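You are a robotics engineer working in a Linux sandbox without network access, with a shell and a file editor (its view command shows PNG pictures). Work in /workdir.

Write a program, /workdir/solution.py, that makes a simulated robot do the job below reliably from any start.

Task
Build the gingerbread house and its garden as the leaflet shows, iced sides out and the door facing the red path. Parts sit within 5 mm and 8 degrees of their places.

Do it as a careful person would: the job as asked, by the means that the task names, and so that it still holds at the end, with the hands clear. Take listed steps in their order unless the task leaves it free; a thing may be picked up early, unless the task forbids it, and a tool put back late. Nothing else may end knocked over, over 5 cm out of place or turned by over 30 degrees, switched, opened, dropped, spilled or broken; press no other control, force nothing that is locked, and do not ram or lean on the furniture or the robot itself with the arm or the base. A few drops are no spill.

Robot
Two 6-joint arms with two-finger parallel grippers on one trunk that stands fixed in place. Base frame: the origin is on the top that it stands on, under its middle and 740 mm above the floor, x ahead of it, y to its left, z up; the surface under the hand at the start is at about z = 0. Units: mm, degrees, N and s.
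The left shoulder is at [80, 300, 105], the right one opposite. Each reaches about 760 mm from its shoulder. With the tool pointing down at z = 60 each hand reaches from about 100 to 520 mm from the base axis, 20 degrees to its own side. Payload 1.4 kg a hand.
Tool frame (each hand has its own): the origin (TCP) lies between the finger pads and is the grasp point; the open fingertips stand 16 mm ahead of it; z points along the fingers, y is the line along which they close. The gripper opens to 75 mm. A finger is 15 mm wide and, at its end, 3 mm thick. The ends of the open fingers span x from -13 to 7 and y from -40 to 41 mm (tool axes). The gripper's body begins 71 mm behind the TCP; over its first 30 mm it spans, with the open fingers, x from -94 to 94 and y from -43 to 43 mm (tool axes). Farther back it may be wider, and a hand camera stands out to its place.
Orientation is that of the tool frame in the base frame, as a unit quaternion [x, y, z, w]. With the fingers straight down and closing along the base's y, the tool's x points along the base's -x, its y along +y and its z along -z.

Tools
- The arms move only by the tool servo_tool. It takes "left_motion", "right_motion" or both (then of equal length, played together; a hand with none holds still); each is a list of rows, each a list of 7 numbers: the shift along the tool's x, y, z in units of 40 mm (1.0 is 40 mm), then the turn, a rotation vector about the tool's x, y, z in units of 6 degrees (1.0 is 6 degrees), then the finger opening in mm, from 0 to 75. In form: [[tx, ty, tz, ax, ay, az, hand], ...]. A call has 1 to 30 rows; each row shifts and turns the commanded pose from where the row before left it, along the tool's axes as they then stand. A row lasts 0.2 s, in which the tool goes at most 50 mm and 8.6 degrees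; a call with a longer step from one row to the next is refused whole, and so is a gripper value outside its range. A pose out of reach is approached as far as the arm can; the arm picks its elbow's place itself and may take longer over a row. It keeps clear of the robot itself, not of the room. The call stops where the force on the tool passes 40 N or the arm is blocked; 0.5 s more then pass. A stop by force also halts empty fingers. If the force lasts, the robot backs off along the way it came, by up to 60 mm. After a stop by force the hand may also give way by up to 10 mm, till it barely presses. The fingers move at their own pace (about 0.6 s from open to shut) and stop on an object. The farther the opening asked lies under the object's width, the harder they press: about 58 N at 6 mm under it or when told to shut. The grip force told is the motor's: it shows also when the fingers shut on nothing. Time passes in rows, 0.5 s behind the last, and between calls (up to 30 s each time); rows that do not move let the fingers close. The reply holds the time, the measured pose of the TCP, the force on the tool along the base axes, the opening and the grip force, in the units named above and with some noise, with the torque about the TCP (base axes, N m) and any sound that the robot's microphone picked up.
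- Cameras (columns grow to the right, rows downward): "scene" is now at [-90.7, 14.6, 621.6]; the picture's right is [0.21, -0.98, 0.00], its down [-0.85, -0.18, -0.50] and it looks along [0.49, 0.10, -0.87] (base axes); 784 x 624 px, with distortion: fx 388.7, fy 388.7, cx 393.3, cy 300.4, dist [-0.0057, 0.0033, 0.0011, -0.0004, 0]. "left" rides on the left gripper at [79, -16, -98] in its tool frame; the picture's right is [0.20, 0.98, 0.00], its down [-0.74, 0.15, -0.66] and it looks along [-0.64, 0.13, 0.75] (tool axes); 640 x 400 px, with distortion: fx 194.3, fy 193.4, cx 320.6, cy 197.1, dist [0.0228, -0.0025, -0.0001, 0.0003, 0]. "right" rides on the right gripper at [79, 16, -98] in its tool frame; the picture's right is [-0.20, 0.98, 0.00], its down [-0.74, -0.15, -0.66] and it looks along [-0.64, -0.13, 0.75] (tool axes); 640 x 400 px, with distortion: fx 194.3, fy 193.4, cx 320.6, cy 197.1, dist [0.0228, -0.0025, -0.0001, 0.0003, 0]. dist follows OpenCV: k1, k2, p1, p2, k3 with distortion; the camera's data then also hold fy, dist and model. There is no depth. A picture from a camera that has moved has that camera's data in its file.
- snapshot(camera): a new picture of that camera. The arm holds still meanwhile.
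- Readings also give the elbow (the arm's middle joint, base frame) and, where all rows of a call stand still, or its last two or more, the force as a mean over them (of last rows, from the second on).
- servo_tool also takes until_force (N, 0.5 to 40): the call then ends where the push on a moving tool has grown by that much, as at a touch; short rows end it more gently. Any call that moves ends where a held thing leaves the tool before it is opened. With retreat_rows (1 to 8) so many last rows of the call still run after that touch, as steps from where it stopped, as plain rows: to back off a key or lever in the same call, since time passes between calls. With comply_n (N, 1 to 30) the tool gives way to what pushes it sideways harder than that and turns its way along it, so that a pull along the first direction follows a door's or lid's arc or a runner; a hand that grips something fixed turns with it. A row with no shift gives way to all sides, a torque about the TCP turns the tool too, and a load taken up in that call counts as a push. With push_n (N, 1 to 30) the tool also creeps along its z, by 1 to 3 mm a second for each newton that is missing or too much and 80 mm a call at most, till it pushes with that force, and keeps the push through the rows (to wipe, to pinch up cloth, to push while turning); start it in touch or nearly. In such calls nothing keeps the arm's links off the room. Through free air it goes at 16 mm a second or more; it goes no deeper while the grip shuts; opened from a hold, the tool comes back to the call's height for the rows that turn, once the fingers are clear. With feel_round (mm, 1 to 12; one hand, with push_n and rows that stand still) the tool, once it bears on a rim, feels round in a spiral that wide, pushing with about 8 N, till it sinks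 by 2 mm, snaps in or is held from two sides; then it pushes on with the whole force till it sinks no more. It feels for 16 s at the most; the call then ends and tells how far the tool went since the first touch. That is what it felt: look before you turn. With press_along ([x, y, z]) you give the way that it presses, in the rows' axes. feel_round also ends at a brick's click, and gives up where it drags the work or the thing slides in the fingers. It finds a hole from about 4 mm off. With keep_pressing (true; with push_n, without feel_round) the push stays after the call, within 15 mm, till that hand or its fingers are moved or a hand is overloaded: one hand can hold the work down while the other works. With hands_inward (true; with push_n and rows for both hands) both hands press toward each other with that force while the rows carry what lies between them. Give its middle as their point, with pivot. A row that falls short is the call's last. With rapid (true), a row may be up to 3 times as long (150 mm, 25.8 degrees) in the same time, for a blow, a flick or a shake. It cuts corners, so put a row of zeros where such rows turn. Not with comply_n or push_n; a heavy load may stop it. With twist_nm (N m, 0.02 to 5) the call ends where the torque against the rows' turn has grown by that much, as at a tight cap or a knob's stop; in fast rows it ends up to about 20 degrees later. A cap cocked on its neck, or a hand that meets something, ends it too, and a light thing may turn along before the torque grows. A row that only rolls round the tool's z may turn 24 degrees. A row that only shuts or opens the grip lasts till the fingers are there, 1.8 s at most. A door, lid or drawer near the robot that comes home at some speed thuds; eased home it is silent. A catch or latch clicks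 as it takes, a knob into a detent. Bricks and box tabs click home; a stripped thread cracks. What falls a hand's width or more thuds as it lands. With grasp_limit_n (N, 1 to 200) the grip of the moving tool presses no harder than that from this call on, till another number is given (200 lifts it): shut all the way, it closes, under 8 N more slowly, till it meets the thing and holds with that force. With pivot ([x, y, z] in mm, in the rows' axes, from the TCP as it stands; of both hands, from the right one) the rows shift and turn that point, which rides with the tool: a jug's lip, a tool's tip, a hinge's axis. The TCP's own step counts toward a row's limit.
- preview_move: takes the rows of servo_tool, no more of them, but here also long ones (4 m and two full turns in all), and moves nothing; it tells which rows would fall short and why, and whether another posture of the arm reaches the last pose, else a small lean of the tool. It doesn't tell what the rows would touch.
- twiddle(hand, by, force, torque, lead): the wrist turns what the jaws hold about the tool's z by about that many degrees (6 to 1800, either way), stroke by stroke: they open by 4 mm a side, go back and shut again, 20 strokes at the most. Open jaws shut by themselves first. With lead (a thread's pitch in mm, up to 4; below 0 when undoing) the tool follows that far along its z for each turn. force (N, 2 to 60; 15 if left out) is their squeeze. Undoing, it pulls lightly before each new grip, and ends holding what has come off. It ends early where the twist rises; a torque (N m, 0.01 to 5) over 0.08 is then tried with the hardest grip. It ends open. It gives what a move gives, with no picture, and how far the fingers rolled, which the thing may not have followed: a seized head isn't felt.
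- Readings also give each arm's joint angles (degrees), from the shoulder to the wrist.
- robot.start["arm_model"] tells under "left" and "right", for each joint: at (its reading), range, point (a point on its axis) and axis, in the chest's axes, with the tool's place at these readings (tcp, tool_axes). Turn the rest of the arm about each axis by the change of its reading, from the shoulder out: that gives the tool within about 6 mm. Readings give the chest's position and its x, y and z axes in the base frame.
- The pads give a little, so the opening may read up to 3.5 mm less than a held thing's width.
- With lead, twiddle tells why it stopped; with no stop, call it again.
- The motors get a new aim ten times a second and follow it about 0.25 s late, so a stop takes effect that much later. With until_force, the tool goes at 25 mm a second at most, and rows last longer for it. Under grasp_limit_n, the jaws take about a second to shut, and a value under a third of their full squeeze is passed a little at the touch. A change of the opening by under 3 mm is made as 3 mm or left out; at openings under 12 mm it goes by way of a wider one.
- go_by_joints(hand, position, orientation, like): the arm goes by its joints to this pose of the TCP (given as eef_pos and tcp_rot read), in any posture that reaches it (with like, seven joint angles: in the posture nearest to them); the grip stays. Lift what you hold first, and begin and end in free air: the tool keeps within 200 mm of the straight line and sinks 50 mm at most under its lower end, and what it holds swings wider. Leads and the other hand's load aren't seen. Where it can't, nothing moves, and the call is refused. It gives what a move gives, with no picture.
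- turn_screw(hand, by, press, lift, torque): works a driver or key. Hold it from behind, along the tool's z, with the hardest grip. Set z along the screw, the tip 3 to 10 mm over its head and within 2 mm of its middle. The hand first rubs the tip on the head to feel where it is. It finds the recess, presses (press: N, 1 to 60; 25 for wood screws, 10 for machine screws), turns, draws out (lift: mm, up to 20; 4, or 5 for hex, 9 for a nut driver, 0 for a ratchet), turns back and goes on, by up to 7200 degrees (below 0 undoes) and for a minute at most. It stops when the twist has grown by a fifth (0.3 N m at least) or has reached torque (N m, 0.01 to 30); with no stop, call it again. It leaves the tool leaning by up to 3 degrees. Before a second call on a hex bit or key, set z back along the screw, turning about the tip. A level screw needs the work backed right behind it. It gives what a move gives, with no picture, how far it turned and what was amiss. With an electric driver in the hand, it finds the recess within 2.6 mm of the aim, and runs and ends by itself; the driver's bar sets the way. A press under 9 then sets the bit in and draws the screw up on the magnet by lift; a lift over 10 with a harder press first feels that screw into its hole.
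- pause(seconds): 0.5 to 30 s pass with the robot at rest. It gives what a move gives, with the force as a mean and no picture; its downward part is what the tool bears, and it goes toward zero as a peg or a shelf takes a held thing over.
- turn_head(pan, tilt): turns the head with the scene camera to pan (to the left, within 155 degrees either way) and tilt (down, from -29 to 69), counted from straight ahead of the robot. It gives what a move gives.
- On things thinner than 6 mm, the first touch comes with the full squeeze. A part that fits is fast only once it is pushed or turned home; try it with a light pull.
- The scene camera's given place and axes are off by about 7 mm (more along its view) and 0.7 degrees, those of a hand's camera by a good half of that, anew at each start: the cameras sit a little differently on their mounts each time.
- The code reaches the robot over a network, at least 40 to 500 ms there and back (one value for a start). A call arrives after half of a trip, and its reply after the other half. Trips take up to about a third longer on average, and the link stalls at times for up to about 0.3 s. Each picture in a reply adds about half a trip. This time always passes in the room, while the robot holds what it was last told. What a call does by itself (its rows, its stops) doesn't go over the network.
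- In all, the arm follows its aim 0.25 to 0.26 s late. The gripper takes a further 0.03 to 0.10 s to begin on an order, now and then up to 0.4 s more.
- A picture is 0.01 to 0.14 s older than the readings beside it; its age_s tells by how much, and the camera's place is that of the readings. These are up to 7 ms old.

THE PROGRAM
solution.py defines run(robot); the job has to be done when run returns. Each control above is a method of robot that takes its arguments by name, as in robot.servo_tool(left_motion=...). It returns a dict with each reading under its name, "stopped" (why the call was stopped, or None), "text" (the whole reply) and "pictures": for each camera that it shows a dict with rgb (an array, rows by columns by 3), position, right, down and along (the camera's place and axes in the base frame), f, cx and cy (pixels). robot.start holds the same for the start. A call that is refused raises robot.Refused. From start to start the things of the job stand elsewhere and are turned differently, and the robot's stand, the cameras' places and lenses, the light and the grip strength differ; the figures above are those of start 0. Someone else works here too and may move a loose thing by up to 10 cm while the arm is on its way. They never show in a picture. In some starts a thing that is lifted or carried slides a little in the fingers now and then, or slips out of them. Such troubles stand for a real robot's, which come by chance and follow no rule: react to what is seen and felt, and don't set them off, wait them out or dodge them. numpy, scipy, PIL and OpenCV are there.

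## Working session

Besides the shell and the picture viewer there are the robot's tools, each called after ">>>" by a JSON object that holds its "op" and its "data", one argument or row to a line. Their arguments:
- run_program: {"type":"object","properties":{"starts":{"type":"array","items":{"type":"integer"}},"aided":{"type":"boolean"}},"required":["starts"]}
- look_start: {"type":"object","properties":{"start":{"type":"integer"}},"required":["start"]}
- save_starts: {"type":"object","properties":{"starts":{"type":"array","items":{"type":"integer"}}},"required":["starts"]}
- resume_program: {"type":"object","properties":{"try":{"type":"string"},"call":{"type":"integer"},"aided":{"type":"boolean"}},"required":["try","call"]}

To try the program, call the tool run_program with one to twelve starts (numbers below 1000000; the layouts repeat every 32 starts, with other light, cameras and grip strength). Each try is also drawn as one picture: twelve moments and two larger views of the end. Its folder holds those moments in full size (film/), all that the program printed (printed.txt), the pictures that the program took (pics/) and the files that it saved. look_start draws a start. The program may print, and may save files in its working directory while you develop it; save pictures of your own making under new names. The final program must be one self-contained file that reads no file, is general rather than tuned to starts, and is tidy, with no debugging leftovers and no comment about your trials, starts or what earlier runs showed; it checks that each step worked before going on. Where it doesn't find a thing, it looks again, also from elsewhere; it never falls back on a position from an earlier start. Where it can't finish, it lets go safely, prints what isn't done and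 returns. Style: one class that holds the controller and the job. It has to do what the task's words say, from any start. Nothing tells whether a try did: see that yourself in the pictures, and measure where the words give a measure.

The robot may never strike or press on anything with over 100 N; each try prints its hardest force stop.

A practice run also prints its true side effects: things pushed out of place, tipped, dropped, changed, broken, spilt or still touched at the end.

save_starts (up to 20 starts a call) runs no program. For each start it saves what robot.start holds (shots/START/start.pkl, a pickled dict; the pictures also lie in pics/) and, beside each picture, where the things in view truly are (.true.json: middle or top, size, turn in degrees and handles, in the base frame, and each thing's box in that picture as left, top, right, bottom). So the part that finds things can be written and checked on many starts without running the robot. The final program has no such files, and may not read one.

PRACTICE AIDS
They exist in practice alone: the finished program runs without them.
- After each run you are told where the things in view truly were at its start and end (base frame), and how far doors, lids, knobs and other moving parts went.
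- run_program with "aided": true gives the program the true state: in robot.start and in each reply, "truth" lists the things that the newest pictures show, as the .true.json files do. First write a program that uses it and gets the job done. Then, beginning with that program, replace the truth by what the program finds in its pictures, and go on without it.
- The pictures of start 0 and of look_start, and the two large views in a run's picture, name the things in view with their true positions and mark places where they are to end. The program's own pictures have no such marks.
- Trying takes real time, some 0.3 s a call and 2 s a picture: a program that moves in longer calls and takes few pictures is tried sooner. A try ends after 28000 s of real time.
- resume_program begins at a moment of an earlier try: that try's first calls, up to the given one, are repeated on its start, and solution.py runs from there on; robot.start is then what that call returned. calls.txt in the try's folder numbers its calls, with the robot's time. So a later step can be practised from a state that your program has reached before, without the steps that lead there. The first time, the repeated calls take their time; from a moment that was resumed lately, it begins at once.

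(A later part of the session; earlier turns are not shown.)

```bash
cd /workdir; wc -l src/*.py; ls dev
```

```text
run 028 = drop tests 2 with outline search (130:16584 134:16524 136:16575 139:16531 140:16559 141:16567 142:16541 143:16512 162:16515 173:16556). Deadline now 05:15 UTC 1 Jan
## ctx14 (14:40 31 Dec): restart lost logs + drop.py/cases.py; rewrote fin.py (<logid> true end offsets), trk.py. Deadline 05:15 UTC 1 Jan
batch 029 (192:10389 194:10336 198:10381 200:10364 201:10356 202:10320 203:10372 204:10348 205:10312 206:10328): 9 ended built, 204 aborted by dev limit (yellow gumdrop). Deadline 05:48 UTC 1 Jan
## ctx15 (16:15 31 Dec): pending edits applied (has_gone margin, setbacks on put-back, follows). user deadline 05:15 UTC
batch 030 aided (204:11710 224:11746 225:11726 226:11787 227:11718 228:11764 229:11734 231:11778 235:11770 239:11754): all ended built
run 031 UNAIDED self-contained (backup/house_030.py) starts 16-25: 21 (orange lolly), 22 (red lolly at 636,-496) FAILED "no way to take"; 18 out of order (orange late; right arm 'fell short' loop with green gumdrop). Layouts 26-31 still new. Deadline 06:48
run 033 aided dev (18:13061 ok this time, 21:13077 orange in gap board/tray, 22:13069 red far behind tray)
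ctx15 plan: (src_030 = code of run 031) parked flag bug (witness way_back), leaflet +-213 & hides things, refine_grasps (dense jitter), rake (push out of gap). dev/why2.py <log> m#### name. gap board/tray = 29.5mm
   252 src/1_geometry.py
   293 src/2_shapes.py
   239 src/3_vision.py
   168 src/4_parts.py
   308 src/5_filter.py
   310 src/6_find.py
   208 src/7_motion.py
   169 src/8_plan.py
   478 src/9_job.py
  2425 total
__pycache__
a.txt
a_.py
armba.py
armfit.py
b.txt
ba_board.py
bask.py
bask2.py
bel.py
board_views.pkl
bv_4872.pkl
bv_4886.pkl
bv_4892.pkl
bv_4896.pkl
cal2.py
cal_lolly.py
coll.py
e1.py
e2.py
e3.py
ed.py
ev.sh
ext.py
fin.py
fitjaw.py
flat.pkl
flat2.pkl
house.py
layouts.pkl
lg.sh
lib.py
lol.py
lol2.py
mc.py
mcv.py
mk.py
mos.py
o2.py
ortho.py
par.sh
probe_sc.py
pv_4872.pkl
pv_4886.pkl
pv_4892.pkl
pv_4896.pkl
rd.py
resid.pkl
resid.py
roofchk.py
sc.pkl
sc.py
scale.py
scfit.py
sh.py
spy.py
t1.py
t2.py
t3.py
t4.py
t5.py
t6.py
t7.py
t8.py
tri.py
trk.py
viz.py
why.py
why2.py
```

```bash
cd /workdir; cat src/9_job.py
```

```text
    # ------------------------------------------------------------ handling a part

    def stray(self, part):
        """Notes that a part is not where it belongs, and has to be looked for."""
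        self.attach(part, None)
        if part.station:
            part.station.part = None
        part.ghost = part.station is not None
        part.found, part.station, part.slack, part.looks = False, None, ASTRAY, 0

    def lose(self, arm):
        part, arm.held, arm.opening, arm.trust = arm.held, None, 30.0, 0.0
        self.stray(part)
        raise Trouble(f"the {part.name} slipped out of the {arm.name} hand")

    def grip(self, arm, opening):
        arm.opening = opening
        self.play(arm, np.array([arm.command]), grasp_limit_n=GRIP_FORCE)

    def approach(self, arm, part, grasp, place):
        """Brings the open hand onto the part, correcting by pictures."""
        self.make_room(arm)
        arm.opening = min(grasp.width + part.spare, 75)
        for attempt in range(2):
            before, tool = self.middle(part), self.where(part) @ grasp.pose
            lifted = self.at_station(place, place.depth + HOVER) @ grasp.pose
            beyond = [self.aim(arm, pose) for pose in (tool, lifted)]
            self.travel(arm, self.aim(arm, self.withdrawn(arm, part, place, tool)), settle=True, beyond=beyond)
            missing = self.look(arm.camera, part) is False and not attempt and not self.is_held(part)
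            if missing:
                self.confirm(arm, part) if part.parent else self.inspect(part)
            if length(self.middle(part) - before) > (4 if missing else 12):
                raise Trouble(f"the {part.name} has moved")
            if not missing:
                break
        for attempt in range(2):
            if not attempt or mismatch(self.where(arm), self.where(part) @ grasp.pose)[0] > 0.9:
                if part.parent is None:
                    self.rest_on_ground(part)
                self.glide(arm, self.where(part) @ grasp.pose, free=False)
            if not attempt:
                self.look(arm.camera, part)

    def pick(self, arm, part, grasp):
        """Takes the part and lifts it clear."""
        place = self.departure(part)
        place.pose = np.eye(4)
        self.approach(arm, part, grasp, place)
        start = self.arm_pose(arm, arm.command)
        back = self.withdrawn(arm, part, place, start)
        free, high = (self.at_station(place, place.depth + h) @ inverse(self.where(part)) @ start for h in (3, HOVER))
        self.grip(arm, 0.0)
        if not (self.has_hold(arm) and -4.5 < arm.width - grasp.width < 2.5):
            self.grip(arm, min(grasp.width + part.spare, 75))
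            self.glide(arm, back)
            part.looks = 0
            raise Trouble(f"the fingers missed the {part.name}")
        self.take(arm, part, grasp)
        giver = self.other(arm)
        if giver.held is part:
            giver.held, giver.trust = None, 0.0
            self.grip(giver, min(giver.grasp.width + ROOMY, 75))
            self.glide(giver, self.arm_pose(giver, giver.command) @ shift(0, 0, -40))
        if place.aside.any():
            self.glide(arm, free, step=4, free=False)
        self.glide(arm, high, step=4)

    def take(self, arm, part, grasp):
        """Notes that the part is in the jaws, which have centred it."""
        if part.station and part.parent:
            self.loosen(part.parent, ON_TABLE)
        if part.station:
            part.station.part, part.station = None, None
        arm.held, arm.grasp, arm.trust = part, grasp, 0.0
        self.attach(part, arm.jaws)
        wobble, at_pads = spread(0, part.kind.wobble), shift(0, 0, -8) @ part.pose
        self.loosen(part, turned(spread((0.25, 1.5, 0.25), (2, 0.4, 2)) + wobble, at_pads))
        part.slack = turned(9 * IN_JAWS + 2 * wobble, at_pads)
        across = part.pose[1, :3]
        slopes = np.c_[np.tile(across, (len(grasp.pinch), 1)), np.cross(grasp.pinch, across)]
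        self.constrain(part, arm.jaws, slopes, apply(part.pose, grasp.pinch)[:, 1], 0.08)

    def tool_for(self, arm, pose):
        """The tool's pose that gives the held part this one."""
        return pose @ inverse(arm.jaws.pose @ arm.held.pose)

    def heights_over(self, part, place):
        """How far each of the part's feet is from the station, along the way out of it."""
        way, feet = self.where(place.parent)[:3, :3] @ place.way, part.kind.feet
        return (apply(self.where(part), feet) - apply(self.at_station(place), feet).mean(0)) @ way

    def hold_costs(self, arm, place):
        """The cost of each turn of the held part at the station, as it truly sits in the jaws."""
        hold = Record(**{**vars(arm.grasp), "pose": inverse(arm.jaws.pose @ arm.held.pose)})
        return self.grasp_costs(arm, arm.held, place, [hold])[:, 0]

    def choose_station(self, arm, part, options):
        """The number of the best option for the held part, whose axes are renamed to suit; None if none will do."""
        costs = np.array([self.hold_costs(arm, place) + to_go for place, to_go in options])
        if not np.isfinite(costs).any():
            return None
        choice, turn = np.unravel_index(np.argmin(costs), costs.shape)
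        self.attach(part, arm.jaws, inverse(part.kind.turns[turn]))
        return choice

    def steer(self, arm, place, pose, step=7.0, free=True):
        """Glides the held part to a pose near the station, unless the tool has no room to turn as that takes."""
        tool = self.tool_for(arm, pose)
        turn = mismatch(tool, arm.hover)[1]
        if turn > 10 or turn > 3 and np.isinf(self.hold_costs(arm, place)[0]):
            raise Turned
        self.glide(arm, tool, step, free)

    def carriers(self, place):
        return [place.parent] + [seat.part for seat in place.needs if place.anchor is not None]

    def watch(self, arm, *others):
        """Updates these things and the held part, which may have slid far in the fingers; also from the other hand
        if that is a witness. Tells what was seen of the first thing."""
        part, sights = arm.held, []
        for viewer in [arm] + [self.other(arm)] * self.other(arm).witness:
            view = self.take_view(viewer.camera)
            sights += [self.observe(view, thing) for thing in others if thing][:1]
            if self.observe(view, part) is False:
                result = self.fit(view, part, 9 * part.slack)
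                if result and result.quality > SEEN_WELL + 0.08:
                    self.accept(view, part, result)
        return sights

    def dismiss(self, arm):
        """Takes a witness back the way it came."""
        if arm.witness:
            arm.witness = False
            with contextlib.suppress(Hemmed):
                self.play(arm, arm.way_back)
            self.park(arm)

    def foot(self, part, pose):
        return apply(pose, part.kind.feet.mean(0))[0]

    def dip(self, arm, part, place):
        """The joint degrees and the shift of the part's foot for each mm that it rises out of the station when the
        shoulder alone turns. Friction then holds the other joints, so this way is exact."""
        twist = joint_twists(arm.side, arm.joints) @ SHOULDER
        speed = twist[:3] + np.cross(twist[3:], self.foot(part, self.where(part)))
        rate = speed @ self.where(place.parent)[:3, :3] @ place.way
        return SHOULDER / rate, speed / rate

    def line_up(self, arm, part, place, nudge, witnessed):
        """Poises the held part over the station, correcting by pictures."""
        way, sights, other = self.where(place.parent)[:3, :3] @ place.way, [], self.other(arm)
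        for attempt in range(4):
            if attempt == 1 and witnessed and not other.witness:
                other.witness = self.face(other, part, elevation=10)
            sights += self.watch(arm, *self.carriers(place))
            if attempt == 1 and sights and False in sights and True not in sights:
                before = self.middle(place.parent)
                self.review()
                if length(self.middle(place.parent) - before) > 6:
                    raise Trouble(f"the {place.parent.name} is not where it was")
            lead = self.dip(arm, part, place)[1] if part.kind.tight and place.depth else way
            goal = shift(*(lead - way) * (POISE + 1)) @ self.at_station(place, place.depth + POISE) @ shift(*nudge, 0)
            miss = self.foot(part, self.where(part)) - self.foot(part, goal)
            if attempt and length((miss - lead * (miss @ way)) @ goal[:3, :3] / part.kind.leeway) < 0.3 + 0.2 * attempt:
                break
            self.steer(arm, place, goal)

    def press_home(self, arm, part, place, nudge):
        """Lowers the poised part into the station, unless it is blocked at the mouth; tells whether it is home."""
        def press(height, offset, step):
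            self.steer(arm, place, self.at_station(place, height) @ shift(*offset, 0), step, free=False)

        def height():
            return self.heights_over(part, place).max()

        if place.depth and part.kind.tight:
            per_mm = self.dip(arm, part, place)[0]
            lowered = arm.command - per_mm * (self.heights_over(part, place).mean() - place.depth + 3) + SHOULDER * SHOULDER_LAG
            self.play(arm, np.linspace(arm.command, lowered, 6)[1:])
            press(place.depth - 6.5, nudge, 1.8)
            self.loosen(part, part.slack / 16)
            self.watch(arm, place.parent)
        elif place.depth:
            if place.aside.any():
                press(place.depth + 2, nudge, 3)
            press(place.depth - 8, nudge, 1.8)
        if place.depth and height() > place.depth - 2.2:
            press(place.depth - 7, nudge, 1.8)
            around = self.at_station(place, place.depth - 7) @ shift(*(SPIRAL + nudge).T, 0)
            self.settle(arm, np.array([self.aim(arm, self.tool_for(arm, pose)) for pose in around]), 0.85, free=False)
            if height() > place.depth - 2.2:
                return False
        for _ in range(3):
            press(-1, (0, 0), 2 + place.depth / 20)
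            self.watch(arm, place.parent)
            if not place.depth or height() > 4 or self.lean(part, place) < 1.5:
                break
        return height() < (4 if place.depth else 10)

    def insert(self, arm, part, place):
        """Brings the held part home at the station, trying a little to each side where it does not go in."""
        self.make_room(arm)
        arm.hover, home = (self.tool_for(arm, self.at_station(place, h)) for h in (place.depth + HOVER, 0))
        self.travel(arm, self.aim(arm, arm.hover), settle=True, beyond=[self.aim(arm, home)])
        try:
            for attempt, nudge in enumerate(part.kind.nudges if place.depth else NUDGES[:2]):
                self.line_up(arm, part, place, nudge, witnessed=place.depth and (attempt or part.kind.tight))
                if self.press_home(arm, part, place, nudge):
                    return self.dismiss(self.other(arm))
                if place.parent:
                    self.loosen(place.parent, ON_TABLE / 4)
                self.steer(arm, place, self.at_station(place, place.depth + POISE), 4)
                self.loosen(part, part.slack / 16)
                if attempt % 4 == 3:
                    self.dismiss(self.other(arm))
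            raise Trouble(f"the {part.name} does not go in")
        except Trouble:
            with contextlib.suppress(Hemmed):
                self.dismiss(self.other(arm))
            self.glide(arm, arm.hover)
            raise

    def lodge(self, part, place):
        """Notes that the part sits at the station, with the play that it has there."""
        at_foot = shift(*-part.kind.feet.mean(0))
        play = spread(0.8, 3.5) if len(part.kind.turns) > 2 else IN_SLOT
        self.reset(part, place.parent, inverse(self.where(place.parent)) @ self.at_station(place), turned(play, at_foot))
        part.station, place.part, part.slack = place, part, turned(LOOSE_IN_SEAT, at_foot)

    def release(self, arm, part, place):
        """Lets go of the part, first with the jaws close enough to keep it from tipping; draws back and checks that
        it stays."""
        back = self.withdrawn(arm, part, place, self.arm_pose(arm, arm.command))
        if place.parent:
            self.lodge(part, place)
        else:
            self.attach(part, None)
            self.loosen(part, ASTRAY / 2)
            part.station, place.part, part.slack = place, part, ASTRAY
        arm.held, arm.trust, part.looks = None, 0.0, 0
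        for opening in (max(arm.grasp.width + 4, 12.5), arm.grasp.width + part.spare - 1):
            self.grip(arm, min(opening, 75))
        self.glide(arm, back)
        if place.parent:
            self.confirm(arm, part)

    def lean(self, part, place):
        """By how many degrees the part's z axis is off the station's."""
        cosines = part.kind.turns[:, 2, 2] * (self.where(part)[:3, 2] @ self.at_station(place)[:3, 2])
        return np.degrees(np.arccos(min(cosines.max(), 1)))

    def sits_well(self, part, place):
        """Whether the part is estimated to be at the station."""
        pose, target = self.where(part), self.at_station(place)
        offset = cdist(apply(pose, part.kind.feet), apply(target, part.kind.feet)).min(1).max()
        if len(part.kind.turns) > 2:
            return offset < 4.5 and self.lean(part, place) < 12
        return offset < 4.5 and min(mismatch(pose @ turn, target)[1] for turn in part.kind.turns) < 8

    def confirm(self, arm, part):
        """Checks by pictures, if need be from other sides, that the part stands at its station."""
        sights = []
        for attempt in range(4):
            if attempt and not self.face(arm, part):
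                break
            sights.append(self.look(arm.camera, part.parent, part))
            if sights[-1] and self.sits_well(part, part.station):
                return
        if len(sights) - sights.count(None) > 1:
            self.stray(part)
            part.found = sights.count(True) > 1
            raise Trouble(f"the {part.name} does not sit in its place")

    def put_down(self, arm, part, options):
        """Sets the held part down at the best station that works; failing all, anywhere as it is held."""
        for _ in range(9):
            choice = self.choose_station(arm, part, options) if options else None
            if choice is None:
                held = self.where(part) * [1, 1, 1, 0] + shift(0, 0, 0) * [0, 0, 0, 1]
                rests = [shift(0, 0, -apply(held, part.shape.hull)[:, 2].min()) @ held]
                options = [(place, toll) for rests, toll in ((part.kind.rests, 0), (rests, 50))
                           for place in self.resting_places(part, 30, rests)]
                continue
            place, to_go = options.pop(choice)
            try:
                self.insert(arm, part, place)
            except Turned:
                options.append((place, to_go + 5))
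            except Trouble as trouble:
                if not arm.held:
                    raise
                self.note_setback(part, trouble)
                self.review()
            else:
                return self.release(arm, part, place)
        raise Trouble(f"cannot put the {part.name} down")

    def lift(self, arm, part, grasp):
        """Picks the part, and looks how it sits in the jaws."""
        try:
            self.pick(arm, part, grasp)
        except Trouble as trouble:
            if not arm.held:
                raise
            self.note_setback(part, trouble)
        self.watch(arm)

    def hand_over(self, part, seat, direct):
        """Lifts a fallen plate as it lies and lets the other hand take it the right way; returns that hand's plan.
        Failing that, lays the plate down where the hands can change roles."""
        part.spare = SNUG
        _, costs, to_go = self.stopovers(part, seat, direct)
        tolls = (costs + to_go[:, None]).min(0).reshape(2, -1)[::-1]
        giver, grasp = self.choose_rim(part, np.minimum(tolls.min(1), 99))
        self.lift(giver, part, grasp)
        tolls = tolls[int(giver.side < 0)]
        for _ in range(3 * np.isfinite(tolls).any()):
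            try:
                self.make_room(giver)
                self.travel(giver, self.choose_meeting(giver, part, tolls), settle=True)
                self.watch(giver)
                plan = self.plan(part, seat, direct)
                self.lift(plan.arm, part, plan.grasp)
                return plan
            except Trouble as trouble:
                if not giver.held:
                    raise
                self.note_setback(part, trouble)
        places = self.resting_places(part, 60, part.kind.rests)
        self.put_down(giver, part, [(place, self.grasp_costs(self.other(giver), part, place, part.kind.rims).min()) for place in places])
        raise Trouble(f"cannot hand the {part.name} over")

    def move_part(self, part, seat, direct=True):
        """One pick and place that brings the part to its seat, or nearer to it."""
        if part.parent is None:
            self.inspect(part)
        if direct and not seat.part and self.sits_well(part, seat):
            return self.lodge(part, seat)
        origin = part.station or station(None, self.where(part))
        try:
            plan = self.plan(part, seat, direct)
        except Trouble:
            if part.parent or not part.kind.rims:
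                raise
            plan = self.hand_over(part, seat, direct)
        else:
            self.lift(plan.arm, part, plan.grasp)
        self.put_down(plan.arm, part, plan.options + [(origin, 200)])
        part.setbacks += plan.options[0][0] is seat and not seat.part

    def let_go(self, arm):
        """Lowers the held part till it touches something, and leaves it there."""
        for _ in range(12):
            hull = specks(apply(self.where(arm.held), arm.held.shape.hull))
            drop = self.clearance(hull[None], self.obstacles(arm.held))[0]
            if min(drop, self.arm_clearance(arm, arm.command[None])[0]) < 2:
                break
            with contextlib.suppress(Trouble):
                self.glide(arm, shift(0, 0, -min(drop, 20)) @ self.arm_pose(arm, arm.command))
        part, arm.held = arm.held, None
        if part:
            self.stray(part)
        self.grip(arm, min(arm.width + 14, 75))

    # ------------------------------------------------------------ the job

    def note_setback(self, part, trouble):
        print("Trying again:", trouble)
        part.setbacks += 1
        part.berth += 10 * isinstance(trouble, Hemmed)

    def spare_parts(self):
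        return [part for part in self.parts if not any(seat.part is part for seat in self.seats)]

    def is_covered(self, part):
        return any(other.part is part for seat in self.seats if seat.part and seat.form == "roof" for other in seat.needs)

    def over_board(self, part):
        local = apply(inverse(self.where(self.board)) @ self.where(part), part.shape.hull)
        return part.found and (np.abs(local[:, :2]) < self.board.shape.high[:2] - 5).all(1).any()

    def next_move(self, seat):
        """The move that is due for this seat: clearing the board comes first."""
        if seat.part:
            return seat.part, seat, True
        part = max((part for part in self.spare_parts() if part.name == seat.form),
                   key=lambda part: (-(part.setbacks // 3), self.over_board(part), self.middle(part)[1]))
        for other in sorted(self.spare_parts(), key=lambda other: other.found):
            if other is not part and other.setbacks < 4 and (self.over_board(other) or not other.found):
                goal = [goal for goal in self.seats if goal.form == other.name][-1]
                return other, station(self.board, goal.pose, goal.depth, goal.way), False
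        return part, seat, True

    def work_on(self, seat):
        """One try at getting the seat's part nearer to it."""
        seat.tries -= 1
        self.review()
        part, goal, direct = self.next_move(seat)
        try:
            for other in seat.needs if part.setbacks else ():
                if other.part and not self.is_covered(other.part):
                    self.confirm(self.nearer_arm(self.middle(other.part)), other.part)
            if part.found:
                self.move_part(part, goal, direct)
            else:
                self.search([part])
        except (Trouble, self.robot.Refused) as trouble:
            self.note_setback(part, trouble)
            self.empty_hands()
            if part.setbacks > 8:
                seat.tries = 0

    def straighten_lollipops(self):
        """Once both lollipops are in, looks at them from more sides, and sets in anew one that leans in its hole."""
        seats = [seat for seat in self.seats if "lollipop" in seat.form]
        while all(seat.part for seat in seats):
            for seat in seats:
                self.loosen(seat.part, seat.part.slack / 2)
            for seat in seats:
                arm = self.nearer_arm(self.middle(seat.part))
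                for _ in range(3):
                    if np.diag(self.doubt(seat.part, self.board))[3:5].max() > DEGREE ** 2 and self.face(arm, seat.part):
                        self.look(arm.camera, self.board, *(other.part for other in seats))
            leaning = [seat for seat in seats if seat.retouches and self.lean(seat.part, seat) > 4]
            if not leaning:
                break
            leaning[0].retouches -= 1
            self.work_on(leaning[0])

    def empty_hands(self):
        for arm in self.arms.values():
            if arm.held:
                self.let_go(arm)

    def check_house(self):
        """Looks the work over from all round; a part that is not in its seat any more goes back on the list."""
        doubtful = [seat.part for seat in self.seats if seat.part and not self.is_covered(seat.part)]
        while doubtful:
            part = doubtful.pop()
            arm = self.nearer_arm(self.middle(part))
            try:
                if self.face(arm, part, 160):
                    view = self.take_view(arm.camera)
                    self.observe(view, self.board)
                    doubtful = [other for other in doubtful if not (self.observe(view, other) and self.sits_well(other, other.station))]
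                    self.confirm(arm, part)
            except Trouble as trouble:
                self.note_setback(part, trouble)

    def build(self):
        self.survey()
        for _ in range(3):
            for seat in self.seats:
                seat.tries = 14
            while due := [seat for seat in self.seats if not seat.part and seat.tries > 0 and self.is_ready(seat)]:
                self.work_on(due[0])
                if "lollipop" in due[0].form:
                    self.straighten_lollipops()
            self.check_house()
            if all(seat.part for seat in self.seats):
                break
            for part in self.parts:
                part.setbacks, part.berth = min(part.setbacks, 2), 0.0

    def run(self):
        """Does the job; whatever comes of it, ends with the hands empty and out of the way."""
        steps = [self.build, self.empty_hands] + [functools.partial(self.park, arm) for arm in self.arms.values()]
        for step in steps:
            try:
                step()
            except Exception as trouble:
                print("Giving up:", trouble)
        missing = [seat.name for seat in self.seats if not seat.part]
        print("Not in place: " + ", ".join(missing) if missing else "The house and its garden are built.")


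def run(robot):
    Builder(robot).run()
```

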